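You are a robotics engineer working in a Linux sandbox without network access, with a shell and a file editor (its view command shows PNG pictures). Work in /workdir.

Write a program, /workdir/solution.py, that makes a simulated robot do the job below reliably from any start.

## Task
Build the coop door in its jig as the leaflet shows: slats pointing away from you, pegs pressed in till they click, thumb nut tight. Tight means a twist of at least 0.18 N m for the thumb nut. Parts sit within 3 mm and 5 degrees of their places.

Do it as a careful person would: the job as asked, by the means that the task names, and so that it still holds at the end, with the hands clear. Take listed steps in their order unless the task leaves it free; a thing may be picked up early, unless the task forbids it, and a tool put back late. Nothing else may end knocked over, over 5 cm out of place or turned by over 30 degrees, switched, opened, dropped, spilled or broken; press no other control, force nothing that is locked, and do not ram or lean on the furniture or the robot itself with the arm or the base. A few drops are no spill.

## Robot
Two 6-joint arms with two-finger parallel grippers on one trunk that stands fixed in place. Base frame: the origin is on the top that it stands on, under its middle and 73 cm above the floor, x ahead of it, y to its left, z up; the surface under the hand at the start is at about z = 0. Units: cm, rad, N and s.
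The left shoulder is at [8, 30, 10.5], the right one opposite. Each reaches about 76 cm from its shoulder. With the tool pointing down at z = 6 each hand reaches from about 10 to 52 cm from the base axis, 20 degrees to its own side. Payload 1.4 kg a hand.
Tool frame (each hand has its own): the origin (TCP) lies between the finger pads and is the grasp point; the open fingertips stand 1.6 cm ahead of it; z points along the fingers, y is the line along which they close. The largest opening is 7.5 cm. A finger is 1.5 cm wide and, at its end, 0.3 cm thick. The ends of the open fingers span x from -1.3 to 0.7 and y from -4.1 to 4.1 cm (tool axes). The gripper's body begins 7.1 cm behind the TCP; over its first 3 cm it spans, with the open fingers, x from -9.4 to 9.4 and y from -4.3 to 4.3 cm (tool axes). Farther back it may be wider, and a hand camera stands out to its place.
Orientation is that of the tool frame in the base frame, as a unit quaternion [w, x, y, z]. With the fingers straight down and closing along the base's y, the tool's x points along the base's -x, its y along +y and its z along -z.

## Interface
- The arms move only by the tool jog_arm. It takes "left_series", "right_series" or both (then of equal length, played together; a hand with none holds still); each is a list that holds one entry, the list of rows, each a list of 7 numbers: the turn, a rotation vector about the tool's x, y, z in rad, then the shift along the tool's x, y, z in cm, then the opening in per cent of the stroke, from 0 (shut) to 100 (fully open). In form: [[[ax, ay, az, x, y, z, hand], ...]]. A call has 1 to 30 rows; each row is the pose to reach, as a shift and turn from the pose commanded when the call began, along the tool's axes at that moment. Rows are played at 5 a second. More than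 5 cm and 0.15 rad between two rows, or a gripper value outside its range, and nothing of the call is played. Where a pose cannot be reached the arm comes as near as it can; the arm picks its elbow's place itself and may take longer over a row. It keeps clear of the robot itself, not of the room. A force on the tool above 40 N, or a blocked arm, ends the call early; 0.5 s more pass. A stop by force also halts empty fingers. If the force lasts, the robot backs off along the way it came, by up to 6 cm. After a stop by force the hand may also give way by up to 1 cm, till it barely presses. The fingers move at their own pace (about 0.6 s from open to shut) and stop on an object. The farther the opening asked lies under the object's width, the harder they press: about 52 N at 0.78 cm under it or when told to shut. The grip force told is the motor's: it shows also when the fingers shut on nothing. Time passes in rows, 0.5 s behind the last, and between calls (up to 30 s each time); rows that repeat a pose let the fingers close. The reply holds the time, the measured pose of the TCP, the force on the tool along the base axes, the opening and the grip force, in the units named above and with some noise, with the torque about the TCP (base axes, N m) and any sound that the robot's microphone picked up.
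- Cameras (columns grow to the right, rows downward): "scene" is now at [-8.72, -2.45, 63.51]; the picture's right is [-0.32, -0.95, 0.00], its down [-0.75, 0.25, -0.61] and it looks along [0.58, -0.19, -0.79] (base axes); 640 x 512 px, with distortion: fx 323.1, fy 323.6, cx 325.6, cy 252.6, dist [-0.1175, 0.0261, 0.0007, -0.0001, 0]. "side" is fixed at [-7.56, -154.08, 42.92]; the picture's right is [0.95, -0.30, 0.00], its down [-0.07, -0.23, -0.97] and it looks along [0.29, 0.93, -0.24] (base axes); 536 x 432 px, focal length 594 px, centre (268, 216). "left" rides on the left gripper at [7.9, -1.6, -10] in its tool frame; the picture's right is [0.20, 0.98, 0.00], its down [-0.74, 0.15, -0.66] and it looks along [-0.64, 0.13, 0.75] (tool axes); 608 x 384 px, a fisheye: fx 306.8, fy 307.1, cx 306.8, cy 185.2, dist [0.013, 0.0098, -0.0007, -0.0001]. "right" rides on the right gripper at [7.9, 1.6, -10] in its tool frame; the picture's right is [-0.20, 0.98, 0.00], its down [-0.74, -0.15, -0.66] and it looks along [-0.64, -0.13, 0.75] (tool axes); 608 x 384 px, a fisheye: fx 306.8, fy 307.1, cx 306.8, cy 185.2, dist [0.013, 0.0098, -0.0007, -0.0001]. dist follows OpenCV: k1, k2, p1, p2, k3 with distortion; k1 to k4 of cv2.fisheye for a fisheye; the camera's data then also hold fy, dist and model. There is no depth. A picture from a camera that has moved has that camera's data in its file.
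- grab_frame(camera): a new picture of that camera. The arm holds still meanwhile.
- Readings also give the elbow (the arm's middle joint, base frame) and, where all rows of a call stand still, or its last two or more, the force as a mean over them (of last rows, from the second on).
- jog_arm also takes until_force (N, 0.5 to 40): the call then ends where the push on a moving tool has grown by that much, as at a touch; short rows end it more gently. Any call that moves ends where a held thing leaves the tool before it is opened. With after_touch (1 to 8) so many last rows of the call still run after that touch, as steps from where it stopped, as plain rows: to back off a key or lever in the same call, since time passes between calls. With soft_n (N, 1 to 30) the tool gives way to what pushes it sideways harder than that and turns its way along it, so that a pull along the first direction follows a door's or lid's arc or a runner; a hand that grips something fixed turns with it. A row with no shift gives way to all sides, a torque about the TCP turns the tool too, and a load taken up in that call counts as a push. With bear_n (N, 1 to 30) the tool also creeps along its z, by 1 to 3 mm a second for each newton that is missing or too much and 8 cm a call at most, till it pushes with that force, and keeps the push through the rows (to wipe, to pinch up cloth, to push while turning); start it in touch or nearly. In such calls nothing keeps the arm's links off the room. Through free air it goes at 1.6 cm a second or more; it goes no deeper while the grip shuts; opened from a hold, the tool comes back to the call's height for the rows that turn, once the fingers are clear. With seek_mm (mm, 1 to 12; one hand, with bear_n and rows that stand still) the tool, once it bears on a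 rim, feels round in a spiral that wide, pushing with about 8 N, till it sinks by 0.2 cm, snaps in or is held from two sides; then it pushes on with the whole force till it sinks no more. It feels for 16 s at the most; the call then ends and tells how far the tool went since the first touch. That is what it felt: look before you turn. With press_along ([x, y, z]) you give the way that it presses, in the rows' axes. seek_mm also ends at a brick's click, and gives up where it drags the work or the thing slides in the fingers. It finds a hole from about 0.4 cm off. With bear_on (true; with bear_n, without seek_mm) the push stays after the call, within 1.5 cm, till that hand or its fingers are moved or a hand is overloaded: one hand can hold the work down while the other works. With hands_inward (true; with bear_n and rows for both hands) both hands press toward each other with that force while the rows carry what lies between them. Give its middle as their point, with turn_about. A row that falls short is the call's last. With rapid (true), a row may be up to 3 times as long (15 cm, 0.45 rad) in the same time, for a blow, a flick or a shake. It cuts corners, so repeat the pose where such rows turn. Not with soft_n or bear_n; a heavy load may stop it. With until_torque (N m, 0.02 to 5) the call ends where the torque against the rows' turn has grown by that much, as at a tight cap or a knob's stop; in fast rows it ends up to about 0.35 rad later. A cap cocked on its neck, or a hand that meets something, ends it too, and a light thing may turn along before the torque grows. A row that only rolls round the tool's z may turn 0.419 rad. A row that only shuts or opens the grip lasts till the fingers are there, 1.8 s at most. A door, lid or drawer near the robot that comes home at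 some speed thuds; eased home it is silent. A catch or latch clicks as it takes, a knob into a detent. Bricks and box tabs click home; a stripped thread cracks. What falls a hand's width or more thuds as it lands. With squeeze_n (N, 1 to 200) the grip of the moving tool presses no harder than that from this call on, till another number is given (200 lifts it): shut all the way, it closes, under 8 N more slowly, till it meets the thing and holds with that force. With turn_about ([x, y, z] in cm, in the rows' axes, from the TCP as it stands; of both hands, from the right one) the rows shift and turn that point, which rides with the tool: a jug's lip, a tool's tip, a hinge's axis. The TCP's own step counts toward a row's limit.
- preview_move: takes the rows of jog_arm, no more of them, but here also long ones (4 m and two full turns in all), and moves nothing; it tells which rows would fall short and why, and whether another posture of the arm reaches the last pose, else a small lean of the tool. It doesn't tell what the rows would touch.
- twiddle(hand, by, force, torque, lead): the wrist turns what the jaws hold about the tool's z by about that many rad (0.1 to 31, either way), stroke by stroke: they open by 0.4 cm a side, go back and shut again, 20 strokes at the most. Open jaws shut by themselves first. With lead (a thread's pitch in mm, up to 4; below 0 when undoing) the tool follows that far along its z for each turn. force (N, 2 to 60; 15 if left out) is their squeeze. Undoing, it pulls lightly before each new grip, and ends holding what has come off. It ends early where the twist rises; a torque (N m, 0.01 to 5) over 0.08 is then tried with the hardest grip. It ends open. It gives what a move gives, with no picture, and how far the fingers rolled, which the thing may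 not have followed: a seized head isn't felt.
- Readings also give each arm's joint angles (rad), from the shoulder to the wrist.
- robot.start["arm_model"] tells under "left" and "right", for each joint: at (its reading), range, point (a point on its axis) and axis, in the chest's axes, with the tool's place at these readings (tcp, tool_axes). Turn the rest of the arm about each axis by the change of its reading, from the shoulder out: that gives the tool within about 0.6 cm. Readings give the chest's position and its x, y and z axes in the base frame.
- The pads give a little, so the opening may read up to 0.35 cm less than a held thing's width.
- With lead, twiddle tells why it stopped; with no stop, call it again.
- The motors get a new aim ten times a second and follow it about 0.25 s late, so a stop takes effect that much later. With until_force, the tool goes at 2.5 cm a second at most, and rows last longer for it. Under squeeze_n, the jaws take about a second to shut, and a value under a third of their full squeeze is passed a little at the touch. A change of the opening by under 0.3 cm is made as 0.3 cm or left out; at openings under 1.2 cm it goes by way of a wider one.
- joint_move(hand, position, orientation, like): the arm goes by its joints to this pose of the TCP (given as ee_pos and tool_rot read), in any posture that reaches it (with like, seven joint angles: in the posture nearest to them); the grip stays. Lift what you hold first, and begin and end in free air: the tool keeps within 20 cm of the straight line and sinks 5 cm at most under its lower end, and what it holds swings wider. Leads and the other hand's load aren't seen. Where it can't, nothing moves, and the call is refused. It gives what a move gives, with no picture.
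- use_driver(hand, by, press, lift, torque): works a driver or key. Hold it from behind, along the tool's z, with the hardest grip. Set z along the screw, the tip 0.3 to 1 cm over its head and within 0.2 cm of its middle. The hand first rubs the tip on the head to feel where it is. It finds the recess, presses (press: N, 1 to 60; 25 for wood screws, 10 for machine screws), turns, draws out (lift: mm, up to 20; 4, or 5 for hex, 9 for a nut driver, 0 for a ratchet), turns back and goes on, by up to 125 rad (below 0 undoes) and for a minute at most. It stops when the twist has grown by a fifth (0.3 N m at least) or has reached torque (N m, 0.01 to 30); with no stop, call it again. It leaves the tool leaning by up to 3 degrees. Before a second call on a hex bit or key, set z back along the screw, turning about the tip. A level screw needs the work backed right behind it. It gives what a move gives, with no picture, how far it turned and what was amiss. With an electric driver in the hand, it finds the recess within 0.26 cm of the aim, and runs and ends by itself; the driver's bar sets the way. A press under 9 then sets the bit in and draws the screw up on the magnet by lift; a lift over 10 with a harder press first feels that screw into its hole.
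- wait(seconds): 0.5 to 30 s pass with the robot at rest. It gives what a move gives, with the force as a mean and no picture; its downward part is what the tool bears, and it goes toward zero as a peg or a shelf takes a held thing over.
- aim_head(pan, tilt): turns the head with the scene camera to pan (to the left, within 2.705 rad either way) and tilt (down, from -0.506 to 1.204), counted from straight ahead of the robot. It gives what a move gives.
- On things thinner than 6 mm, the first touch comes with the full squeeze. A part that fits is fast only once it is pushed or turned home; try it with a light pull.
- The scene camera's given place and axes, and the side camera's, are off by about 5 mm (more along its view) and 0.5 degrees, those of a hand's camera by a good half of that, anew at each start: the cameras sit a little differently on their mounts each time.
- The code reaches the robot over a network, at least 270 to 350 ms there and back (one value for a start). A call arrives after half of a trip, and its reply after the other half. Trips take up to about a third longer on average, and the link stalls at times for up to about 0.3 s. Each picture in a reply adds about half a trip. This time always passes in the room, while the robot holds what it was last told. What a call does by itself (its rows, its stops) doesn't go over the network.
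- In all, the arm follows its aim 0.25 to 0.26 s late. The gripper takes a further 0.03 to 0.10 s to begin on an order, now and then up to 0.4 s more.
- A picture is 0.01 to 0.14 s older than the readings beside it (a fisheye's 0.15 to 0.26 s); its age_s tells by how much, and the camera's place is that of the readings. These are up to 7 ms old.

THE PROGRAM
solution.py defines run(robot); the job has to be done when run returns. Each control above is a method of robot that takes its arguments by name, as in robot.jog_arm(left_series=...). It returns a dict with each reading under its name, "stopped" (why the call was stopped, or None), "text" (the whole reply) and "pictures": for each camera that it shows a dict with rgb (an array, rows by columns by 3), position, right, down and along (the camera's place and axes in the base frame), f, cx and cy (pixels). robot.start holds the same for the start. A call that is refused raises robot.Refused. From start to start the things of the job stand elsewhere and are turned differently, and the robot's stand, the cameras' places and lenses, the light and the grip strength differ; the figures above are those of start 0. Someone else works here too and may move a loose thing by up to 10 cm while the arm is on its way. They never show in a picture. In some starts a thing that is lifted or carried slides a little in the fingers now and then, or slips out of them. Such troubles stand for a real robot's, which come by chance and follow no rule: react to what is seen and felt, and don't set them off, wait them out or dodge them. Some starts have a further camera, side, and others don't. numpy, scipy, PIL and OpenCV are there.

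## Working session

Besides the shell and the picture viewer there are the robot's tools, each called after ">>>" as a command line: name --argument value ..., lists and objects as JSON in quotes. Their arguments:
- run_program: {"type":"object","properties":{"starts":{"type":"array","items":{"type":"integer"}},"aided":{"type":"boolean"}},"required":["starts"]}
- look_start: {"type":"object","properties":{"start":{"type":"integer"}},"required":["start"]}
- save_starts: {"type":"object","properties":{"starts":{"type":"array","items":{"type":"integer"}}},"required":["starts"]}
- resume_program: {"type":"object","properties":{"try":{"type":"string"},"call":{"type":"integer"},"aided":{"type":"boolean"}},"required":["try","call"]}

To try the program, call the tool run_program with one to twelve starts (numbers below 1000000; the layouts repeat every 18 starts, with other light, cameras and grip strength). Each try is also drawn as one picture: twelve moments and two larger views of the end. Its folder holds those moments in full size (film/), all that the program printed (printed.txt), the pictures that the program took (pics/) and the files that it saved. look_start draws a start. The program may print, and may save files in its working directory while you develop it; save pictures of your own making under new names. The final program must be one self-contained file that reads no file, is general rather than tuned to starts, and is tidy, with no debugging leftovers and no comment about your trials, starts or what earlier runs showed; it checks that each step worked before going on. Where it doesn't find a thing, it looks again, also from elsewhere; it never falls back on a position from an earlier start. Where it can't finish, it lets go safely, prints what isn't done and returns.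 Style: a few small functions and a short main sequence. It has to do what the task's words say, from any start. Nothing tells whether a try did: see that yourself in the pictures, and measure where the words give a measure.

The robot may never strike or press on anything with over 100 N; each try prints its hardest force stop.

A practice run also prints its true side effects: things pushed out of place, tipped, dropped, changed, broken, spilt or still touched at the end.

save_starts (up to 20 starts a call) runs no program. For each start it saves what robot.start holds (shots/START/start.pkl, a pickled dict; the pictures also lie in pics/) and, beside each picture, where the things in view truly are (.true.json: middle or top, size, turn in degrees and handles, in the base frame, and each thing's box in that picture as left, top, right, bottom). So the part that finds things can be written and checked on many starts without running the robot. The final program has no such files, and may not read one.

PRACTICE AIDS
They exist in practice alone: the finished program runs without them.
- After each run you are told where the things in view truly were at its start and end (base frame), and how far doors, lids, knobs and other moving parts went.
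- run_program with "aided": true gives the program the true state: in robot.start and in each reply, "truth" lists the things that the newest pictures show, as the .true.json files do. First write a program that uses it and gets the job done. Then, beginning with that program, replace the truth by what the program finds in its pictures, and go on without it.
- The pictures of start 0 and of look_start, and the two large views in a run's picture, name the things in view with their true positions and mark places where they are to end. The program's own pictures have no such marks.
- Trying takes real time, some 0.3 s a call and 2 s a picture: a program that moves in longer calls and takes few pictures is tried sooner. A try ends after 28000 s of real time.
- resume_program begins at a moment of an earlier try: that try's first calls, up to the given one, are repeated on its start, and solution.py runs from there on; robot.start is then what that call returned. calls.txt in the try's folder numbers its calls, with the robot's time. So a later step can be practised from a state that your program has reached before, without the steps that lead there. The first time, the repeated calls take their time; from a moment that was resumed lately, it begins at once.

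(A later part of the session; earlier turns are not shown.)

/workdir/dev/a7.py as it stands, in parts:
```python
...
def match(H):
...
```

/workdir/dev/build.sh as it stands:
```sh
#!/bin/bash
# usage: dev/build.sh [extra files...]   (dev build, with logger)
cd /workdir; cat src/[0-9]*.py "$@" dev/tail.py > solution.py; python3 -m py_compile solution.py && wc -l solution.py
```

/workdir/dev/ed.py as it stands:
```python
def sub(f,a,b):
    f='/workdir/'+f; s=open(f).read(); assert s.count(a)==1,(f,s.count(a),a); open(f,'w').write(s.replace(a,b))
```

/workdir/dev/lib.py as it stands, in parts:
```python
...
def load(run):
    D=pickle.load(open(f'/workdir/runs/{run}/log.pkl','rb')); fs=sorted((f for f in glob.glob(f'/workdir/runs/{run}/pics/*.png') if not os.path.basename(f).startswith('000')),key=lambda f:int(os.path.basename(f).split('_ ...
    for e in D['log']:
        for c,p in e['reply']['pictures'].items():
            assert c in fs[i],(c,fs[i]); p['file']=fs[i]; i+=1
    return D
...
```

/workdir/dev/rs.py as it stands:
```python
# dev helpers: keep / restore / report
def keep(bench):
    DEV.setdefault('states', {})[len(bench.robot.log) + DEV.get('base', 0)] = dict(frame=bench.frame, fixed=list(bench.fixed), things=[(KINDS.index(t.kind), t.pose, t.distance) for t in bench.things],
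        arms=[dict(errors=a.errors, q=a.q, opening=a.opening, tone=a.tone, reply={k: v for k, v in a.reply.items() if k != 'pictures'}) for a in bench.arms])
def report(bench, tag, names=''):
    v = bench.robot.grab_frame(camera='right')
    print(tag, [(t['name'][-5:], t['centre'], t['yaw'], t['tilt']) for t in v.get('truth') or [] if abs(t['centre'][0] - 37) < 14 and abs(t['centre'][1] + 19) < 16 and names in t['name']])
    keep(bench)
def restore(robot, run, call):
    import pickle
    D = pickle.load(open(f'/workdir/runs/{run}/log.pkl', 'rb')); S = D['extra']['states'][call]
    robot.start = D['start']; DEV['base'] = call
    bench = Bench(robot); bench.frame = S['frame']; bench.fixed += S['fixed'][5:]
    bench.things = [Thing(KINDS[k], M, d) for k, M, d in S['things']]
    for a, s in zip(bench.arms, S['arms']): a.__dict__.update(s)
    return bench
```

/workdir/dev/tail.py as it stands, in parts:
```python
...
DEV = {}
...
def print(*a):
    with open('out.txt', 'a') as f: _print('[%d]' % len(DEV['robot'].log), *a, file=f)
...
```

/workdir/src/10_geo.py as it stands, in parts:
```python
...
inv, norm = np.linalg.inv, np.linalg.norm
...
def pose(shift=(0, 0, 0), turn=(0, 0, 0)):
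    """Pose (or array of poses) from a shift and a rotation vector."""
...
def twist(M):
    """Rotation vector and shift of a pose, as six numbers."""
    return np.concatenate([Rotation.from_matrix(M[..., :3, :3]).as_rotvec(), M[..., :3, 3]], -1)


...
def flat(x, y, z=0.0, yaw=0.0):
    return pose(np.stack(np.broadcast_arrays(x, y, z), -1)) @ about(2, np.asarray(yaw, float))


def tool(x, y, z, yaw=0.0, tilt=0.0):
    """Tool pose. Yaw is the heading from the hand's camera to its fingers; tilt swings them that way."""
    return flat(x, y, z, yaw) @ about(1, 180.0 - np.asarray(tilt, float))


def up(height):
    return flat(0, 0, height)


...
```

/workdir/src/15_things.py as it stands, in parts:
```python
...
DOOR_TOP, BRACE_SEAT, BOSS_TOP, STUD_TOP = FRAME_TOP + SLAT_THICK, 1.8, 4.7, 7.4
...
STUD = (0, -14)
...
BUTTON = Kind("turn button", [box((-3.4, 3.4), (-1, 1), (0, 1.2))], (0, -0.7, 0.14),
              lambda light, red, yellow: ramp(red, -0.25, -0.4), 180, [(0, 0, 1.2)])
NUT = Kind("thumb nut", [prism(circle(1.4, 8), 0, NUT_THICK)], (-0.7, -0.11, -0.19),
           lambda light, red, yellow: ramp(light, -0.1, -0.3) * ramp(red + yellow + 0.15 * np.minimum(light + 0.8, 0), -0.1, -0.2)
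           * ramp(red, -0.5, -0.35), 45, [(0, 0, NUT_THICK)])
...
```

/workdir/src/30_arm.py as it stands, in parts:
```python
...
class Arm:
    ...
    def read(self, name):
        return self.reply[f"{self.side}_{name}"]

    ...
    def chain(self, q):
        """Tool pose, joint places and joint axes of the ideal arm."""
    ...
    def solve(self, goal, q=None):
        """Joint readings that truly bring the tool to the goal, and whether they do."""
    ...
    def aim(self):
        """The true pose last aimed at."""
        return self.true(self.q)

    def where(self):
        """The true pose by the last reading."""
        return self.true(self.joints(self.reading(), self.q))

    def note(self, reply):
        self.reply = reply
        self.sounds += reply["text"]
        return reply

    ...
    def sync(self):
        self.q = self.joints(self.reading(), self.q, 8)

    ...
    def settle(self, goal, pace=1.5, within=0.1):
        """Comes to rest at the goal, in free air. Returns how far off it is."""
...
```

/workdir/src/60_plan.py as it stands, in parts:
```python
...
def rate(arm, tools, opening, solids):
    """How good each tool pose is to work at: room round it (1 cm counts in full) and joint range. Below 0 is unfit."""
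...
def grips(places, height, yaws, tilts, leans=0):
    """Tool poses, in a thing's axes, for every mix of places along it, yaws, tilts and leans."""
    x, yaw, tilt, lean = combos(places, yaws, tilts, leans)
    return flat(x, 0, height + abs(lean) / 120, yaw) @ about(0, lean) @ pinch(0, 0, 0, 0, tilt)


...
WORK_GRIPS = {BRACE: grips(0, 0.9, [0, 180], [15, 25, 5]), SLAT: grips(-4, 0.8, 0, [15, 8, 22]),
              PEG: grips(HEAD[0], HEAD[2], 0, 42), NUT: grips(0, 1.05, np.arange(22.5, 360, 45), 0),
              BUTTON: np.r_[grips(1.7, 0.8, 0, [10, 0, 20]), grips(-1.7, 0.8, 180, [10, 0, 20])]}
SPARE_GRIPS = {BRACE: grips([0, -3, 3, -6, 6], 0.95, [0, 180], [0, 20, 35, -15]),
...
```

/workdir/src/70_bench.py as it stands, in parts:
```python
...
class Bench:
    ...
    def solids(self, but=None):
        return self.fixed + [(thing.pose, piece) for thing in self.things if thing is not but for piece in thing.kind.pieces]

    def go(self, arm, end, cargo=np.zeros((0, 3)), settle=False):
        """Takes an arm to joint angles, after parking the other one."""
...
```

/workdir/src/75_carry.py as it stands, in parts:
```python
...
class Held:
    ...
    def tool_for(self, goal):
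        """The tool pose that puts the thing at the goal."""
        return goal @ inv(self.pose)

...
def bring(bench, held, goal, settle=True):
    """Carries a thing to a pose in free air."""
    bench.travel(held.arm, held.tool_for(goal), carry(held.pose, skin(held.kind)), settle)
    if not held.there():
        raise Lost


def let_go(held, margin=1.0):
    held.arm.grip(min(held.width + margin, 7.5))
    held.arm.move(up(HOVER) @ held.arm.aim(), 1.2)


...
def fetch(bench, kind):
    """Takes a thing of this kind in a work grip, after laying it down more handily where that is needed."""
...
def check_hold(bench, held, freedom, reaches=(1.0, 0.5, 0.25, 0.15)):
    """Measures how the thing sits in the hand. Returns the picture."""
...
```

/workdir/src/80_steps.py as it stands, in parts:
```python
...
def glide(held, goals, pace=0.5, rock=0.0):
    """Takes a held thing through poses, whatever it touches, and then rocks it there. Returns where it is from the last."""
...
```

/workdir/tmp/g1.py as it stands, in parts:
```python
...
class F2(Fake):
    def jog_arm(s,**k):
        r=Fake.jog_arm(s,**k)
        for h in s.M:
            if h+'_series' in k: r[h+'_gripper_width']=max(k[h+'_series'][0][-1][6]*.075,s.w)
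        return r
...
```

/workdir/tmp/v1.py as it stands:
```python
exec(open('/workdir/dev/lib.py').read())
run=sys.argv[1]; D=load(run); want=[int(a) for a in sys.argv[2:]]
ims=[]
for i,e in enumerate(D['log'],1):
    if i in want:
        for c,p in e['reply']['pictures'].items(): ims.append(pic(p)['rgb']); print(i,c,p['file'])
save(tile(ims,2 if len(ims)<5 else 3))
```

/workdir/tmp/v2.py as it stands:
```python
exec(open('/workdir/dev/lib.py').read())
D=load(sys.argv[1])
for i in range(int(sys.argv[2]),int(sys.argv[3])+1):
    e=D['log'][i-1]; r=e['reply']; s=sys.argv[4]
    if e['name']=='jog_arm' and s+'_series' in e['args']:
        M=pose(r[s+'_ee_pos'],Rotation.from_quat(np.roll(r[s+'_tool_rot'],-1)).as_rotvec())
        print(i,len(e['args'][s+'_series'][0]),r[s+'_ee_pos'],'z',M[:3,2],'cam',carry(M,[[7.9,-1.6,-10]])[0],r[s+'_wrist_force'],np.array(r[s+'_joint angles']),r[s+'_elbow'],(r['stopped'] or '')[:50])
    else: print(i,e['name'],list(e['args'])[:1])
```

```bash
cd /workdir && python3 - <<'E'
exec(open('/workdir/dev/lib.py').read())
D=load('013_start17')
import re
for i,e in enumerate(D['log'],1):
    t=e['reply']['text']
    L=[l for l in t.split('\n') if not re.match(r'(left|right)_|t:|chest|head',l)]
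    if e['name']=='jog_arm' and any(l.strip() for l in L): print(i,L, [k for k in e['reply'] if not re.match(r'(left|right)_|t$|chest|head',k)])
E
python3 tmp/v2.py 013_start17 88 93 right; python3 tmp/v1.py 013_start17 28 32 35 73 76 89 117 121 124
```

```text
1 ["right joints allow a turn about the tool's z of: [1.745, -2.443]", 'stops so far: 1'] ['stopped', 'text', "right joints allow a turn about the tool's z of", 'stops so far', 'truth', 'pictures']
3 ["right joints allow a turn about the tool's z of: [2.094, -2.094]", 'stops so far: 1'] ['stopped', 'text', "right joints allow a turn about the tool's z of", 'stops so far', 'truth', 'pictures']
5 ["right joints allow a turn about the tool's z of: [1.047, -3.142]", 'stops so far: 1'] ['stopped', 'text', "right joints allow a turn about the tool's z of", 'stops so far', 'truth', 'pictures']
7 ["right joints allow a turn about the tool's z of: [3.316, -0.873]", 'stops so far: 1'] ['stopped', 'text', "right joints allow a turn about the tool's z of", 'stops so far', 'truth', 'pictures']
8 ["right joints allow a turn about the tool's z of: [3.316, -0.873]", 'stops so far: 1'] ['stopped', 'text', "right joints allow a turn about the tool's z of", 'stops so far', 'truth', 'pictures']
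10 ["right joints allow a turn about the tool's z of: [2.618, -1.571]", 'stops so far: 1'] ['stopped', 'text', "right joints allow a turn about the tool's z of", 'stops so far', 'truth', 'pictures']
11 ["right joints allow a turn about the tool's z of: [2.618, -1.571]", 'stops so far: 1'] ['stopped', 'text', "right joints allow a turn about the tool's z of", 'stops so far', 'truth', 'pictures']
13 ["right joints allow a turn about the tool's z of: [3.316, -0.873]", 'stops so far: 1'] ['stopped', 'text', "right joints allow a turn about the tool's z of", 'stops so far', 'truth', 'pictures']
15 ["right joints allow a turn about the tool's z of: [2.094, -2.094]", 'stops so far: 1'] ['stopped', 'text', "right joints allow a turn about the tool's z of", 'stops so far', 'truth', 'pictures']
17 ["right joints allow a turn about the tool's z of: [0.524, -0.349]", 'stops so far: 1'] ['stopped', 'text', "right joints allow a turn about the tool's z of", 'stops so far', 'truth', 'pictures']
18 ["right joints allow a turn about the tool's z of: [0.524, -0.349]", 'stops so far: 1'] ['stopped', 'text', "right joints allow a turn about the tool's z of", 'stops so far', 'truth', 'pictures']
20 ["right joints allow a turn about the tool's z of: [0.873, -3.316]", 'stops so far: 1'] ['stopped', 'text', "right joints allow a turn about the tool's z of", 'stops so far', 'truth', 'pictures']
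21 ["right joints allow a turn about the tool's z of: [0.873, -3.316]", 'stops so far: 1'] ['stopped', 'text', "right joints allow a turn about the tool's z of", 'stops so far', 'truth', 'pictures']
22 ["right joints allow a turn about the tool's z of: [0.873, -3.316]", 'stops so far: 1'] ['stopped', 'text', "right joints allow a turn about the tool's z of", 'stops so far', 'truth', 'pictures']
23 ["right joints allow a turn about the tool's z of: [0.873, -3.316]", 'stops so far: 1'] ['stopped', 'text', "right joints allow a turn about the tool's z of", 'stops so far', 'truth', 'pictures']
24 ["right joints allow a turn about the tool's z of: [0.873, -3.316]", 'stops so far: 1'] ['stopped', 'text', "right joints allow a turn about the tool's z of", 'stops so far', 'truth', 'pictures']
25 ["right joints allow a turn about the tool's z of: [2.967, -1.222]", 'stops so far: 1'] ['stopped', 'text', "right joints allow a turn about the tool's z of", 'stops so far', 'truth', 'pictures']
26 ["right joints allow a turn about the tool's z of: [3.84, -0.349]", 'stops so far: 1'] ['stopped', 'text', "right joints allow a turn about the tool's z of", 'stops so far', 'truth', 'pictures']
27 ["right joints allow a turn about the tool's z of: [3.84, -0.349]", 'stops so far: 1'] ['stopped', 'text', "right joints allow a turn about the tool's z of", 'stops so far', 'truth', 'pictures']
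29 ["right joints allow a turn about the tool's z of: [3.84, -0.349]", 'stops so far: 1'] ['stopped', 'text', "right joints allow a turn about the tool's z of", 'stops so far', 'truth', 'pictures']
30 ["right joints allow a turn about the tool's z of: [3.84, -0.349]", 'stops so far: 1'] ['stopped', 'text', "right joints allow a turn about the tool's z of", 'stops so far', 'truth', 'pictures']
31 ["right joints allow a turn about the tool's z of: [3.84, -0.349]", 'stops so far: 1'] ['stopped', 'text', "right joints allow a turn about the tool's z of", 'stops so far', 'truth', 'pictures']
33 ["right joints allow a turn about the tool's z of: [3.84, -0.349]", 'stops so far: 1'] ['stopped', 'text', "right joints allow a turn about the tool's z of", 'stops so far', 'truth', 'pictures']
34 ["right joints allow a turn about the tool's z of: [3.84, -0.349]", 'stops so far: 1'] ['stopped', 'text', "right joints allow a turn about the tool's z of", 'stops so far', 'truth', 'pictures']
36 ["right joints allow a turn about the tool's z of: [0.0, -0.873]", 'stops so far: 1'] ['stopped', 'text', "right joints allow a turn about the tool's z of", 'stops so far', 'truth', 'pictures']
37 ["right joints allow a turn about the tool's z of: [0.0, -0.873]", 'stops so far: 1'] ['stopped', 'text', "right joints allow a turn about the tool's z of", 'stops so far', 'truth', 'pictures']
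38 ["right joints allow a turn about the tool's z of: [0.0, -0.873]", 'stops so far: 1'] ['stopped', 'text', "right joints allow a turn about the tool's z of", 'stops so far', 'truth', 'pictures']
39 ["right joints allow a turn about the tool's z of: [0.0, -0.873]", 'stops so far: 1'] ['stopped', 'text', "right joints allow a turn about the tool's z of", 'stops so far', 'truth', 'pictures']
40 ["right joints allow a turn about the tool's z of: [0.0, -0.873]", 'stops so far: 1'] ['stopped', 'text', "right joints allow a turn about the tool's z of", 'stops so far', 'truth', 'pictures']
41 ["right joints allow a turn about the tool's z of: [0.0, -0.873]", 'stops so far: 1'] ['stopped', 'text', "right joints allow a turn about the tool's z of", 'stops so far', 'truth', 'pictures']
42 ["right joints allow a turn about the tool's z of: [0.0, -0.873]", 'stops so far: 1'] ['stopped', 'text', "right joints allow a turn about the tool's z of", 'stops so far', 'truth', 'pictures']
43 ["right joints allow a turn about the tool's z of: [0.0, -0.873]", 'stops so far: 1'] ['stopped', 'text', "right joints allow a turn about the tool's z of", 'stops so far', 'truth', 'pictures']
45 ["right joints allow a turn about the tool's z of: [2.618, -1.571]", 'stops so far: 1'] ['stopped', 'text', "right joints allow a turn about the tool's z of", 'stops so far', 'truth', 'pictures']
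46 ["right joints allow a turn about the tool's z of: [2.618, -1.571]", 'stops so far: 1'] ['stopped', 'text', "right joints allow a turn about the tool's z of", 'stops so far', 'truth', 'pictures']
48 ["right joints allow a turn about the tool's z of: [3.316, -0.873]", 'stops so far: 1'] ['stopped', 'text', "right joints allow a turn about the tool's z of", 'stops so far', 'truth', 'pictures']
50 ["right joints allow a turn about the tool's z of: [2.094, -2.094]", 'stops so far: 1'] ['stopped', 'text', "right joints allow a turn about the tool's z of", 'stops so far', 'truth', 'pictures']
52 ["right joints allow a turn about the tool's z of: [3.316, -0.873]", 'stops so far: 1'] ['stopped', 'text', "right joints allow a turn about the tool's z of", 'stops so far', 'truth', 'pictures']
54 ["right joints allow a turn about the tool's z of: [4.014, -0.175]", 'stops so far: 1'] ['stopped', 'text', "right joints allow a turn about the tool's z of", 'stops so far', 'truth', 'pictures']
56 ["right joints allow a turn about the tool's z of: [2.618, -1.571]", 'stops so far: 1'] ['stopped', 'text', "right joints allow a turn about the tool's z of", 'stops so far', 'truth', 'pictures']
58 ["right joints allow a turn about the tool's z of: [1.047, -2.967]", 'stops so far: 1'] ['stopped', 'text', "right joints allow a turn about the tool's z of", 'stops so far', 'truth', 'pictures']
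59 ["right joints allow a turn about the tool's z of: [1.047, -0.698]", 'stops so far: 1'] ['stopped', 'text', "right joints allow a turn about the tool's z of", 'stops so far', 'truth', 'pictures']
61 ["right joints allow a turn about the tool's z of: [1.745, -2.443]", 'stops so far: 1'] ['stopped', 'text', "right joints allow a turn about the tool's z of", 'stops so far', 'truth', 'pictures']
63 ["right joints allow a turn about the tool's z of: [0.349, -3.665]", 'stops so far: 1'] ['stopped', 'text', "right joints allow a turn about the tool's z of", 'stops so far', 'truth', 'pictures']
65 ["right joints allow a turn about the tool's z of: [1.396, -2.793]", 'stops so far: 1'] ['stopped', 'text', "right joints allow a turn about the tool's z of", 'stops so far', 'truth', 'pictures']
66 ["right joints allow a turn about the tool's z of: [1.396, -2.793]", 'stops so far: 1'] ['stopped', 'text', "right joints allow a turn about the tool's z of", 'stops so far', 'truth', 'pictures']
67 ["right joints allow a turn about the tool's z of: [1.396, -2.793]", 'stops so far: 1'] ['stopped', 'text', "right joints allow a turn about the tool's z of", 'stops so far', 'truth', 'pictures']
68 ["right joints allow a turn about the tool's z of: [1.396, -2.793]", 'stops so far: 1'] ['stopped', 'text', "right joints allow a turn about the tool's z of", 'stops so far', 'truth', 'pictures']
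69 ["right joints allow a turn about the tool's z of: [1.396, -2.793]", 'stops so far: 1'] ['stopped', 'text', "right joints allow a turn about the tool's z of", 'stops so far', 'truth', 'pictures']
70 ["right joints allow a turn about the tool's z of: [2.793, -1.396]", 'stops so far: 1'] ['stopped', 'text', "right joints allow a turn about the tool's z of", 'stops so far', 'truth', 'pictures']
71 ["right joints allow a turn about the tool's z of: [3.316, -0.873]", 'stops so far: 1'] ['stopped', 'text', "right joints allow a turn about the tool's z of", 'stops so far', 'truth', 'pictures']
72 ["right joints allow a turn about the tool's z of: [3.316, -0.873]", 'stops so far: 1'] ['stopped', 'text', "right joints allow a turn about the tool's z of", 'stops so far', 'truth', 'pictures']
74 ["right joints allow a turn about the tool's z of: [3.316, -0.873]", 'stops so far: 1'] ['stopped', 'text', "right joints allow a turn about the tool's z of", 'stops so far', 'truth', 'pictures']
75 ["right joints allow a turn about the tool's z of: [3.316, -0.873]", 'the right tool went since the first touch: [0.13, -0.09, -0.64]', 'stops so far: 1', 'stopped in row 5 (right hand): it sank and bears again, or is held from two sides; the commanded pose is now the measured one'] ['stopped', 'text', "right joints allow a turn about the tool's z of", 'the right tool went since the first touch', 'stops so far', 'stopped in row 5 (right hand)', 'truth', 'pictures']
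77 ["right joints allow a turn about the tool's z of: [3.316, -0.873]", 'stops so far: 1'] ['stopped', 'text', "right joints allow a turn about the tool's z of", 'stops so far', 'truth', 'pictures']
78 ["right joints allow a turn about the tool's z of: [3.316, -0.873]", 'stops so far: 1'] ['stopped', 'text', "right joints allow a turn about the tool's z of", 'stops so far', 'truth', 'pictures']
80 ["right joints allow a turn about the tool's z of: [2.967, -1.222]", 'stops so far: 1'] ['stopped', 'text', "right joints allow a turn about the tool's z of", 'stops so far', 'truth', 'pictures']
81 ["right joints allow a turn about the tool's z of: [2.967, -1.222]", 'stops so far: 1'] ['stopped', 'text', "right joints allow a turn about the tool's z of", 'stops so far', 'truth', 'pictures']
82 ["right joints allow a turn about the tool's z of: [2.967, -1.222]", 'stops so far: 1'] ['stopped', 'text', "right joints allow a turn about the tool's z of", 'stops so far', 'truth', 'pictures']
83 ["right joints allow a turn about the tool's z of: [2.967, -1.222]", 'stops so far: 1'] ['stopped', 'text', "right joints allow a turn about the tool's z of", 'stops so far', 'truth', 'pictures']
84 ["right joints allow a turn about the tool's z of: [2.967, -1.222]", 'stops so far: 1'] ['stopped', 'text', "right joints allow a turn about the tool's z of", 'stops so far', 'truth', 'pictures']
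85 ["right joints allow a turn about the tool's z of: [2.967, -1.222]", 'stops so far: 1'] ['stopped', 'text', "right joints allow a turn about the tool's z of", 'stops so far', 'truth', 'pictures']
86 ["right joints allow a turn about the tool's z of: [2.967, -1.222]", 'heard: snap', 'stops so far: 1'] ['stopped', 'text', "right joints allow a turn about the tool's z of", 'heard', 'stops so far', 'truth', 'pictures']
87 ["right joints allow a turn about the tool's z of: [2.967, -1.222]", 'stops so far: 1'] ['stopped', 'text', "right joints allow a turn about the tool's z of", 'stops so far', 'truth', 'pictures']
88 ["right joints allow a turn about the tool's z of: [2.967, -1.222]", 'stops so far: 1'] ['stopped', 'text', "right joints allow a turn about the tool's z of", 'stops so far', 'truth', 'pictures']
90 ["right joints allow a turn about the tool's z of: [3.142, -0.873]", 'stops so far: 2', "stopped in row 11 (right hand): the arm was blocked (arm near the robot's body); the commanded pose is now the measured one"] ['stopped', 'text', "right joints allow a turn about the tool's z of", 'stops so far', 'stopped in row 11 (right hand)', 'truth', 'pictures']
91 ["right joints allow a turn about the tool's z of: [2.793, -0.698]", 'stops so far: 2'] ['stopped', 'text', "right joints allow a turn about the tool's z of", 'stops so far', 'truth', 'pictures']
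92 ["right hand out of reach, approached as far as the arm can: row 3 (row 3: the arm would meet the robot's body; short by 2.0 cm and 0.0 rad)", "right joints allow a turn about the tool's z of: [3.142, -0.873]", 'stops so far: 2'] ['stopped', 'text', 'right hand out of reach, approached as far as the arm can', "right joints allow a turn about the tool's z of", 'stops so far', 'truth', 'pictures']
94 ["right joints allow a turn about the tool's z of: [2.967, -1.571]", 'stops so far: 2'] ['stopped', 'text', "right joints allow a turn about the tool's z of", 'stops so far', 'truth', 'pictures']
96 ["right joints allow a turn about the tool's z of: [0.175, -1.222]", 'stops so far: 2'] ['stopped', 'text', "right joints allow a turn about the tool's z of", 'stops so far', 'truth', 'pictures']
97 ["right joints allow a turn about the tool's z of: [0.0, -1.222]", 'stops so far: 2'] ['stopped', 'text', "right joints allow a turn about the tool's z of", 'stops so far', 'truth', 'pictures']
98 ["right joints allow a turn about the tool's z of: [0.0, -1.222]", 'stops so far: 2'] ['stopped', 'text', "right joints allow a turn about the tool's z of", 'stops so far', 'truth', 'pictures']
99 ["right joints allow a turn about the tool's z of: [0.175, -1.222]", 'stops so far: 2'] ['stopped', 'text', "right joints allow a turn about the tool's z of", 'stops so far', 'truth', 'pictures']
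100 ["right joints allow a turn about the tool's z of: [4.189, -0.175]", 'stops so far: 2'] ['stopped', 'text', "right joints allow a turn about the tool's z of", 'stops so far', 'truth', 'pictures']
101 ["right joints allow a turn about the tool's z of: [4.189, -0.175]", 'stops so far: 2'] ['stopped', 'text', "right joints allow a turn about the tool's z of", 'stops so far', 'truth', 'pictures']
102 ["right joints allow a turn about the tool's z of: [4.189, -0.175]", 'stops so far: 2'] ['stopped', 'text', "right joints allow a turn about the tool's z of", 'stops so far', 'truth', 'pictures']
103 ["right joints allow a turn about the tool's z of: [4.189, -0.175]", 'stops so far: 2'] ['stopped', 'text', "right joints allow a turn about the tool's z of", 'stops so far', 'truth', 'pictures']
104 ["right joints allow a turn about the tool's z of: [1.222, -3.142]", 'stops so far: 2'] ['stopped', 'text', "right joints allow a turn about the tool's z of", 'stops so far', 'truth', 'pictures']
105 ["right joints allow a turn about the tool's z of: [1.222, -3.142]", 'stops so far: 2'] ['stopped', 'text', "right joints allow a turn about the tool's z of", 'stops so far', 'truth', 'pictures']
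107 ["right joints allow a turn about the tool's z of: [0.349, -4.014]", 'stops so far: 2'] ['stopped', 'text', "right joints allow a turn about the tool's z of", 'stops so far', 'truth', 'pictures']
109 ["right joints allow a turn about the tool's z of: [1.745, -2.443]", 'stops so far: 2'] ['stopped', 'text', "right joints allow a turn about the tool's z of", 'stops so far', 'truth', 'pictures']
111 ["right joints allow a turn about the tool's z of: [0.349, -1.396]", 'stops so far: 2'] ['stopped', 'text', "right joints allow a turn about the tool's z of", 'stops so far', 'truth', 'pictures']
112 ["right joints allow a turn about the tool's z of: [0.0, -1.222]", 'stops so far: 2'] ['stopped', 'text', "right joints allow a turn about the tool's z of", 'stops so far', 'truth', 'pictures']
113 ["right joints allow a turn about the tool's z of: [0.0, -1.222]", 'stops so far: 2'] ['stopped', 'text', "right joints allow a turn about the tool's z of", 'stops so far', 'truth', 'pictures']
114 ["right joints allow a turn about the tool's z of: [0.349, -1.396]", 'stops so far: 2'] ['stopped', 'text', "right joints allow a turn about the tool's z of", 'stops so far', 'truth', 'pictures']
115 ["right joints allow a turn about the tool's z of: [3.316, -1.047]", 'stops so far: 2'] ['stopped', 'text', "right joints allow a turn about the tool's z of", 'stops so far', 'truth', 'pictures']
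116 ["right joints allow a turn about the tool's z of: [3.316, -1.047]", 'stops so far: 2'] ['stopped', 'text', "right joints allow a turn about the tool's z of", 'stops so far', 'truth', 'pictures']
118 ["right joints allow a turn about the tool's z of: [3.316, -0.873]", 'stops so far: 2'] ['stopped', 'text', "right joints allow a turn about the tool's z of", 'stops so far', 'truth', 'pictures']
119 ["right joints allow a turn about the tool's z of: [3.316, -0.873]", 'stops so far: 2'] ['stopped', 'text', "right joints allow a turn about the tool's z of", 'stops so far', 'truth', 'pictures']
120 ["right joints allow a turn about the tool's z of: [3.316, -0.873]", 'stops so far: 2'] ['stopped', 'text', "right joints allow a turn about the tool's z of", 'stops so far', 'truth', 'pictures']
122 ["right joints allow a turn about the tool's z of: [3.316, -0.873]", 'stops so far: 2'] ['stopped', 'text', "right joints allow a turn about the tool's z of", 'stops so far', 'truth', 'pictures']
123 ["right joints allow a turn about the tool's z of: [3.316, -0.873]", 'stops so far: 2'] ['stopped', 'text', "right joints allow a turn about the tool's z of", 'stops so far', 'truth', 'pictures']
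125 ["right joints allow a turn about the tool's z of: [3.142, -1.047]", 'stops so far: 2'] ['stopped', 'text', "right joints allow a turn about the tool's z of", 'stops so far', 'truth', 'pictures']
126 ["right joints allow a turn about the tool's z of: [3.142, -1.047]", 'stops so far: 2'] ['stopped', 'text', "right joints allow a turn about the tool's z of", 'stops so far', 'truth', 'pictures']
127 ["right joints allow a turn about the tool's z of: [3.142, -1.047]", 'stops so far: 2'] ['stopped', 'text', "right joints allow a turn about the tool's z of", 'stops so far', 'truth', 'pictures']
128 ["right joints allow a turn about the tool's z of: [3.142, -1.047]", 'stops so far: 2'] ['stopped', 'text', "right joints allow a turn about the tool's z of", 'stops so far', 'truth', 'pictures']
129 ["right joints allow a turn about the tool's z of: [3.142, -1.047]", 'stops so far: 2'] ['stopped', 'text', "right joints allow a turn about the tool's z of", 'stops so far', 'truth', 'pictures']
130 ["right joints allow a turn about the tool's z of: [3.142, -1.047]", 'stops so far: 2'] ['stopped', 'text', "right joints allow a turn about the tool's z of", 'stops so far', 'truth', 'pictures']
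131 ["right joints allow a turn about the tool's z of: [3.142, -1.047]", 'stops so far: 3, the hardest at 52 N', 'stopped in row 3 (right hand): the force on the tool passed its limit at 52 N (the readings are from after the stop); the commanded pose is now the measured one'] ['stopped', 'text', "right joints allow a turn about the tool's z of", 'stops so far', 'stopped in row 3 (right hand)', 'truth', 'pictures']
132 ["right joints allow a turn about the tool's z of: [3.142, -1.047]", 'stops so far: 3, the hardest at 52 N'] ['stopped', 'text', "right joints allow a turn about the tool's z of", 'stops so far', 'truth', 'pictures']
88 3 [27.63, -9.71, 12.28] z [-0.02  0.01 -1.  ] cam [ 29.42 -17.71  22.17] [-0.7, -0.9, -2.6] [ 0.84  0.22  0.    1.59  1.34  1.55 -0.73] [11.19, -24.19, 36.29] 
89 grab_frame ['camera']
90 28 [13.88, -19.67, 8.37] z [ 0.08 -0.23 -0.97] cam [ 18.27 -23.17  19.92] [0.4, -0.6, -2.1] [ 1.33 -0.26  0.    2.28  1.32  1.71 -0.74] [4.9, -34.51, 36.08] stopped in row 11 (right hand): the arm was blocke
91 5 [13.88, -19.86, 11.4] z [ 0.08 -0.24 -0.97] cam [ 18.3  -23.26  22.97] [-0.3, 0.0, -1.9] [ 1.33 -0.27  0.    2.18  1.46  1.71 -0.75] [4.8, -35.0, 35.91] 
92 21 [13.83, -19.92, 7.68] z [ 0.08 -0.25 -0.97] cam [ 18.27 -23.28  19.25] [0.1, 1.1, 1.9] [ 1.33 -0.24  0.    2.31  1.3   1.71 -0.74] [5.0, -34.31, 36.1] 
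93 grab_frame ['camera']
28 right /workdir/runs/013_start17/pics/280_right.png
32 right /workdir/runs/013_start17/pics/290_right.png
35 right /workdir/runs/013_start17/pics/294_right.png
73 right /workdir/runs/013_start17/pics/328_right.png
76 right /workdir/runs/013_start17/pics/338_right.png
89 right /workdir/runs/013_start17/pics/344_right.png
117 right /workdir/runs/013_start17/pics/377_right.png
121 right /workdir/runs/013_start17/pics/384_right.png
124 right /workdir/runs/013_start17/pics/388_right.png
```

View /workdir/tmp/a.png

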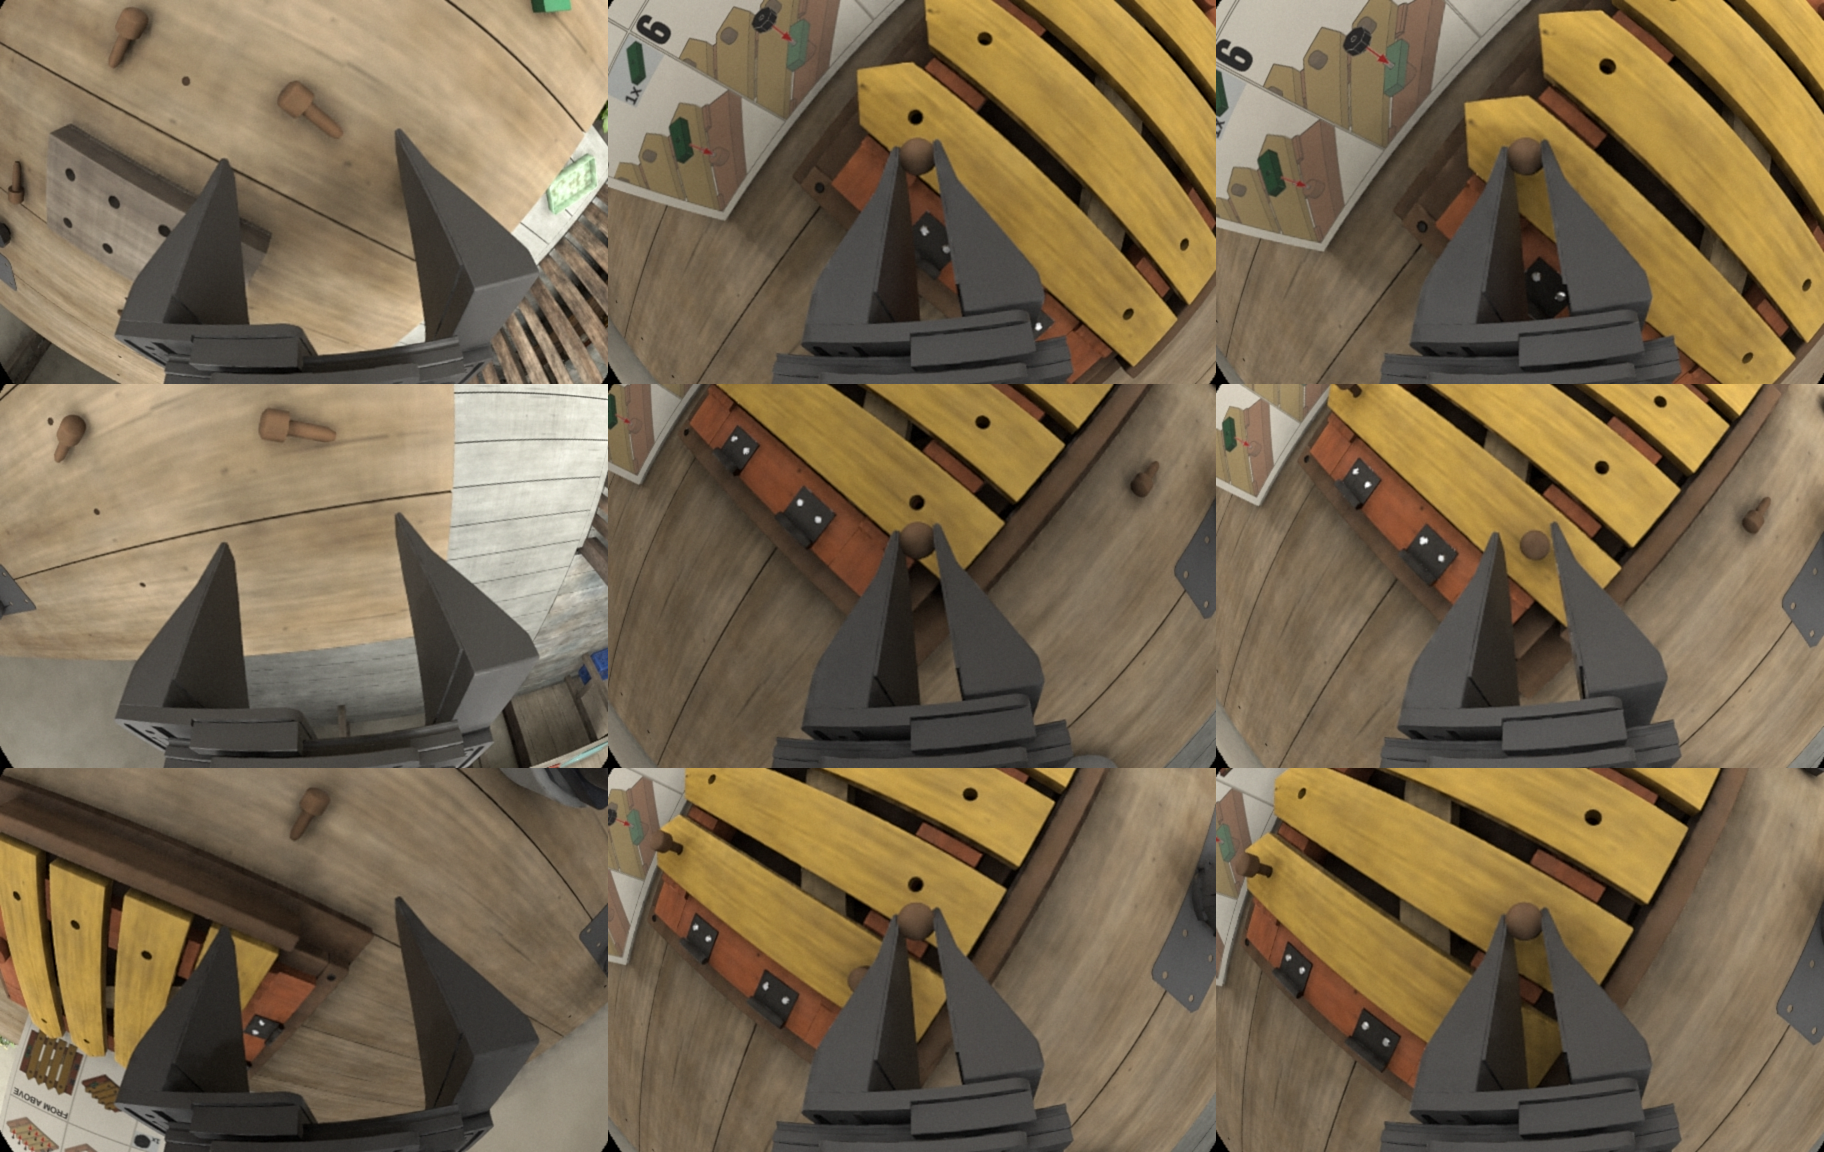

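```bash
cd /workdir && python3 - <<'E'
exec(open('/workdir/dev/ed.py').read())
sub('dev/lib.py',"; i=0\n    for e in D['log']:","; i=len(fs)-sum(len(e['reply']['pictures']) for e in D['log'])\n    for e in D['log']:")
sub('src/60_plan.py','''NUT: grips(0, 1.05, np.arange(22.5, 360, 45), 0),
              BUTTON: np.r_[grips(1.7, 0.8, 0, [10, 0, 20]), grips(-1.7, 0.8, 180, [10, 0, 20])]}''','''BUTTON: grips(0, 0.75, [0, 180], [10, 0, 20]),
              NUT: tool(0, 0, 2.2, np.arange(22.5, 360, 45))}''')
sub('src/30_arm.py','''self.sounds += reply["text"]''','''self.sounds += str(reply.get("heard", ""))''')
E
cat > dev/e5.py <<'E'
def short(r): return [l for l in r['text'].split('\n') if not l.startswith(('left', 't:', 'chest', 'head', 'right_j', 'right_el', 'right joints', 'right_tool'))]
def feel(held, force, width):
    arm = held.arm; down = arm.aim()[:3, :3].T @ [0, 0, -1]
    r = arm.note(arm.robot.jog_arm(right_series=[[[0] * 6 + [0]] * 5], bear_n=force, seek_mm=width, press_along=down.tolist())); arm.sync()
    print('   seek', short(r), held.where()[:3, 3])
def run(robot):
    bench = restore(robot, '012_start17', 214); arm = bench.right
    bench.go(arm, arm.solve(tool(30, -35, 13, 0, 0))[0], settle=True)
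    P = []
    rng = np.random.default_rng(0)
    while len(P) < 250:
        b, r, z, yaw, tilt = rng.uniform(-110, 110), rng.uniform(8, 24), rng.uniform(1.5, 10), rng.uniform(-118, 118), rng.uniform(-30, 30)
        q, ok = arm.solve(tool(6 + r * np.cos(np.radians(b)), -30 + r * np.sin(np.radians(b)), z, b + yaw, tilt))
        if not ok: continue
        rows = np.linspace(arm.q, q, 4)[1:]
        series = np.c_[twist(inv(arm.chain(arm.q)[0]) @ arm.chain(rows)[0]), [100] * 3].tolist()
        P.append((q, robot.preview_move(right_series=[series])['text']))
    DEV['probe'] = P
    stud = bench.frame @ flat(*STUD)
    held = fetch(bench, BUTTON)
    seats = stud @ flat(0, 0, BOSS_TOP, np.array([0, 180.]))
    seat = seats[rate(arm, held.tool_for(seats), 2, bench.solids()).argmax()]
    ahead = -held.tool_for(seat)[:3, 0] * [1, 1, 0]; ahead /= norm(ahead)
    bring(bench, held, pose(5.5 * ahead + [0, 0, 3.2]) @ seat)
    check_hold(bench, held, [1, 0.1, 0.1, 0, 0.03, 0.01])
    print('settle', arm.settle(held.tool_for(up(3.0) @ seat))); report(bench, 'over', 'button')
    glide(held, [up(2.3) @ seat], 0.3, 0.5); report(bench, 'on', 'button')
    feel(held, 6, 5); report(bench, 'seek', 'button')
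    if held.where()[2, 3] > BOSS_TOP + 0.3: feel(held, 6, 5); report(bench, 'seek', 'button')
    let_go(held, 0.8); report(bench, 'free', 'button')
    bench.fixed += [(seat, BUTTON.pieces[0])]
    held = fetch(bench, NUT)
    seats = stud @ flat(0, 0, STUD_TOP, np.arange(0, 360, 15.))
    q, ok = arm.solve(held.tool_for(seats)); seat = seats[np.where(ok, abs(q[:, 5]), 9).argmin()]
    ahead = -held.tool_for(seat)[:3, 0] * [1, 1, 0]; ahead /= norm(ahead)
    bring(bench, held, pose(4 * ahead + [0, 0, 0.6]) @ seat)
    check_hold(bench, held, [1, 0.1, 0.1, 0, 0.0, 0.0])
    print('settle', arm.settle(held.tool_for(up(0.3) @ seat))); report(bench, 'over', 'nut')
    feel(held, 6, 4); report(bench, 'seek', 'nut')
    for i in range(3):
        r = arm.note(robot.twiddle(hand='right', by=12, force=15, torque=0.25, lead=1.0)); arm.sync(); arm.opening = arm.read('gripper_width')
        print('twiddle', short(r), arm.where()[:3, 3]); report(bench, 'turned', 'ut')
E
dev/build.sh dev/rs.py dev/e5.py
```

```text
1267 solution.py
```

>>> resume_program --try "012_start17" --call 214 --aided true

```text
start 17: the program ran to its end; ended at 1070 s after 302 calls; force stops 0; side effects: door knob is still touched; picture: runs/014_start17/film.png
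truly, at the start (base frame, cm): pointed brace middle [54.7, -51.4, 0.8], turned -48.0 degrees; pointed slat middle [34.2, 5.0, 0.6], turned -87.0 degrees; pointed slat middle [23.9, 13.0, 0.6], turned 89.0 degrees; pointed slat middle [56.9, 17.6, 0.6], turned 94.0 degrees; pointed slat middle [37.7, 31.4, 0.6], turned -115.0 degrees; turn button middle [54.9, -69.7, 0.6], turned 136.0 degrees; wooden peg middle [16.5, -23.7, 0.7], turned -95.0 degrees; wooden peg middle [39.3, -52.6, 0.7], turned 164.0 degrees; wooden peg middle [15.8, -58.1, 0.7], turned 114.0 degrees; wooden peg middle [24.2, -44.0, 0.7], turned 6.0 degrees; wooden peg middle [40.3, -64.0, 0.7], turned -103.0 degrees; wooden peg middle [39.1, -71.7, 0.7], turned -135.0 degrees; wooden peg middle [12.2, -71.7, 0.7], turned -116.0 degrees; wooden peg middle [17.9, -69.4, 0.7], turned -12.0 degrees; thumb nut middle [15.3, -40.4, 0.8], turned 44.0 degrees; peg block middle [28.0, -57.5, 1.1], turned -90.0 degrees
truly, at the end (base frame, cm): pointed brace middle [37.1, -19.0, 2.5], turned -58.0 degrees; pointed slat middle [37.3, -28.3, 4.0], turned -90.0 degrees; pointed slat middle [37.5, -22.1, 4.0], turned -90.0 degrees; pointed slat middle [37.4, -15.9, 4.0], turned -90.0 degrees; pointed slat middle [37.4, -9.7, 4.0], turned -90.0 degrees; turn button middle [36.4, -30.8, 5.2], turned -56.0 degrees; wooden peg middle [16.5, -23.7, 0.7], turned -95.0 degrees; wooden peg middle [39.3, -52.6, 0.7], turned 164.0 degrees; wooden peg middle [15.8, -58.1, 0.7], turned 114.0 degrees; wooden peg middle [24.2, -44.0, 0.7], turned 6.0 degrees; wooden peg middle [40.3, -64.0, 0.7], turned -103.0 degrees; wooden peg middle [39.1, -71.7, 0.7], turned -135.0 degrees; wooden peg middle [12.2, -71.7, 0.7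], turned -116.0 degrees; wooden peg middle [17.9, -69.4, 0.7], turned -12.0 degrees; thumb nut middle [37.1, -33.0, 7.4], turned -89.0 degrees; door frame middle [37.1, -19.0, 4.3], turned -90.0 degrees
calls 302 cpu 7
```

```bash
cd /workdir && cat runs/014_start17/out.txt | cut -c1-520; grep -n grab runs/014_start17/calls.txt | tail -14 | tr '\n' ' '
```

```text
[258]    pick turn button [ 55.  -69.9] 47 score 0.18 off [-0.01 -0.01  0.01] width 6.73
[269]    pick turn button [ 38.89 -57.67] 169 score 0.98 off [-0.1   0.04  0.02] width 1.9
[272]    hold turn button shown 0.51 agreed 1.00 [ 0.   -0.25  0.38 -0.27  0.02 -0.25]
[273] settle 0.07347745119062972
[274] over [('utton', [36.8, -33.0, 8.6], 90.0, 1)]
[275]    glide [ 0.1  -0.07  0.12] [-0.05 -0.33 -0.03] F [-2.8, -1.2, 2.8] [0.02, -0.06, 0.01] 1.9
[276] on [('utton', [36.7, -33.0, 8.0], 89.0, 0)]
[277]    seek ['right_ee_pos: [36.27, -32.47, 9.23]', 'right_wrist_force: [-3.0, -2.7, 2.7]', 'right_mean force: [-0.26, -0.15, 7.91]', 'right_ft_torque: [-0.01, -0.09, 0.02]', 'right_gripper_width: 1.9', 'right_grasp_force: 51.6', 'the right tool went since the first touch: [-0.19, 0.3, -0.03]', 'stops so far: 1'] [ 36.84 -32.82   7.08]
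[278] seek [('utton', [36.5, -32.8, 8.0], 90.0, 3)]
[279]    seek ['right_ee_pos: [36.2, -32.17, 9.23]', 'right_wrist_force: [-5.9, -1.7, 9.9]', 'right_mean force: [-0.06, -0.49, 8.08]', 'right_ft_torque: [-0.07, -0.13, 0.06]', 'right_gripper_width: 1.9', 'right_grasp_force: 52.0', 'the right tool went since the first touch: [-0.12, 0.3, 0.02]', 'stops so far: 1'] [ 36.69 -32.52   7.04]
[280] seek [('utton', [36.3, -32.4, 8.0], 90.0, 2)]
[283] free [('utton', [36.3, -30.8, 5.2], -56.0, 156)]
[288]    pick thumb nut [ 15.44 -40.66] -3 score 1.00 off [0.04 0.01 0.04] width 2.51
[292]    hold thumb nut shown 0.50 agreed 0.41 [-0.   -0.    0.    0.17  0.04 -0.19]
[293] settle 0.07529512990511307
[294] over [('b nut', [37.0, -33.1, 8.4], 16.0, 0)]
[295]    seek ['right_ee_pos: [37.01, -33.22, 8.68]', 'right_wrist_force: [6.4, 2.3, 9.4]', 'right_mean force: [0.72, 0.28, 7.52]', 'right_ft_torque: [-0.35, 0.28, 0.02]', 'right_gripper_width: 2.51', 'right_grasp_force: 51.9', 'the right tool went since the first touch: [-0.01, -0.03, -0.24]', 'stops so far: 1'] [ 37.14 -33.44   6.31]
[296] seek [('b nut', [37.0, -33.0, 7.4], 14.0, 0)]
[297]   [297] twiddle stopped: the arm has no room for the strokes
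[297] twiddle ['right_ee_pos: [36.87, -33.39, 8.43]', 'right_wrist_force: [3.3, 0.1, 0.5]', 'right_ft_torque: [-0.1, 0.0, 0.08]', 'right_gripper_width: 2.74', 'right_grasp_force: 10.9', 'stops so far: 1', 'fingers rolled: 1.798', 'strokes: 5', 'stopped: the arm has no room for the strokes'] [ 36.86 -33.7    8.36]
[298] turned [('utton', [36.4, -30.9, 5.2], -56.0, 156), ('b nut', [37.0, -33.1, 7.4], -84.0, 0)]
[299]   [299] twiddle stopped: the arm has no room for the strokes
[299] twiddle ['right_ee_pos: [36.51, -33.76, 8.26]', 'right_wrist_force: [0.6, 0.8, -0.5]', 'right_ft_torque: [-0.1, -0.04, 0.02]', 'right_gripper_width: 2.51', 'right_grasp_force: 10.6', 'stops so far: 1', 'fingers rolled: 0.052', 'strokes: 3', 'stopped: the arm has no room for the strokes'] [ 36.5  -34.09   8.19]
[300] turned [('utton', [36.4, -30.9, 5.2], -56.0, 156), ('b nut', [37.1, -33.0, 7.4], -88.0, 0)]
[301]   [301] twiddle stopped: the grip shut on nothing
[301] twiddle ['right_ee_pos: [35.73, -34.31, 8.04]', 'right_wrist_force: [0.6, -0.4, -0.3]', 'right_ft_torque: [0.01, -0.07, 0.04]', 'right_gripper_width: 0.0', 'right_grasp_force: 39.4', 'stops so far: 1', 'fingers rolled: 0.0', 'strokes: 0', 'stopped: the grip shut on nothing'] [ 35.72 -34.63   7.97]
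[302] turned [('utton', [36.4, -30.8, 5.2], -56.0, 155), ('b nut', [37.1, -33.0, 7.4], -89.0, 0)]
480:480 892.2 s grab_frame 486:486 910.6 s grab_frame 488:488 916.3 s grab_frame 490:490 921.9 s grab_frame 492:492 939.8 s grab_frame 494:494 957.7 s grab_frame 497:497 962.0 s grab_frame 499:499 968.6 s grab_frame 506:506 989.6 s grab_frame 508:508 995.4 s grab_frame 510:510 1014.5 s grab_frame 512:512 1044.1 s grab_frame 514:514 1067.9 s grab_frame 516:516 1069.3 s grab_frame 
```

```bash
cd /workdir && python3 tmp/v1.py 014_start17 272 274 292 294 296 298
```

```text
272 right /workdir/runs/014_start17/pics/536_right.png
274 right /workdir/runs/014_start17/pics/538_right.png
292 right /workdir/runs/014_start17/pics/558_right.png
294 right /workdir/runs/014_start17/pics/560_right.png
296 right /workdir/runs/014_start17/pics/562_right.png
298 right /workdir/runs/014_start17/pics/565_right.png
```

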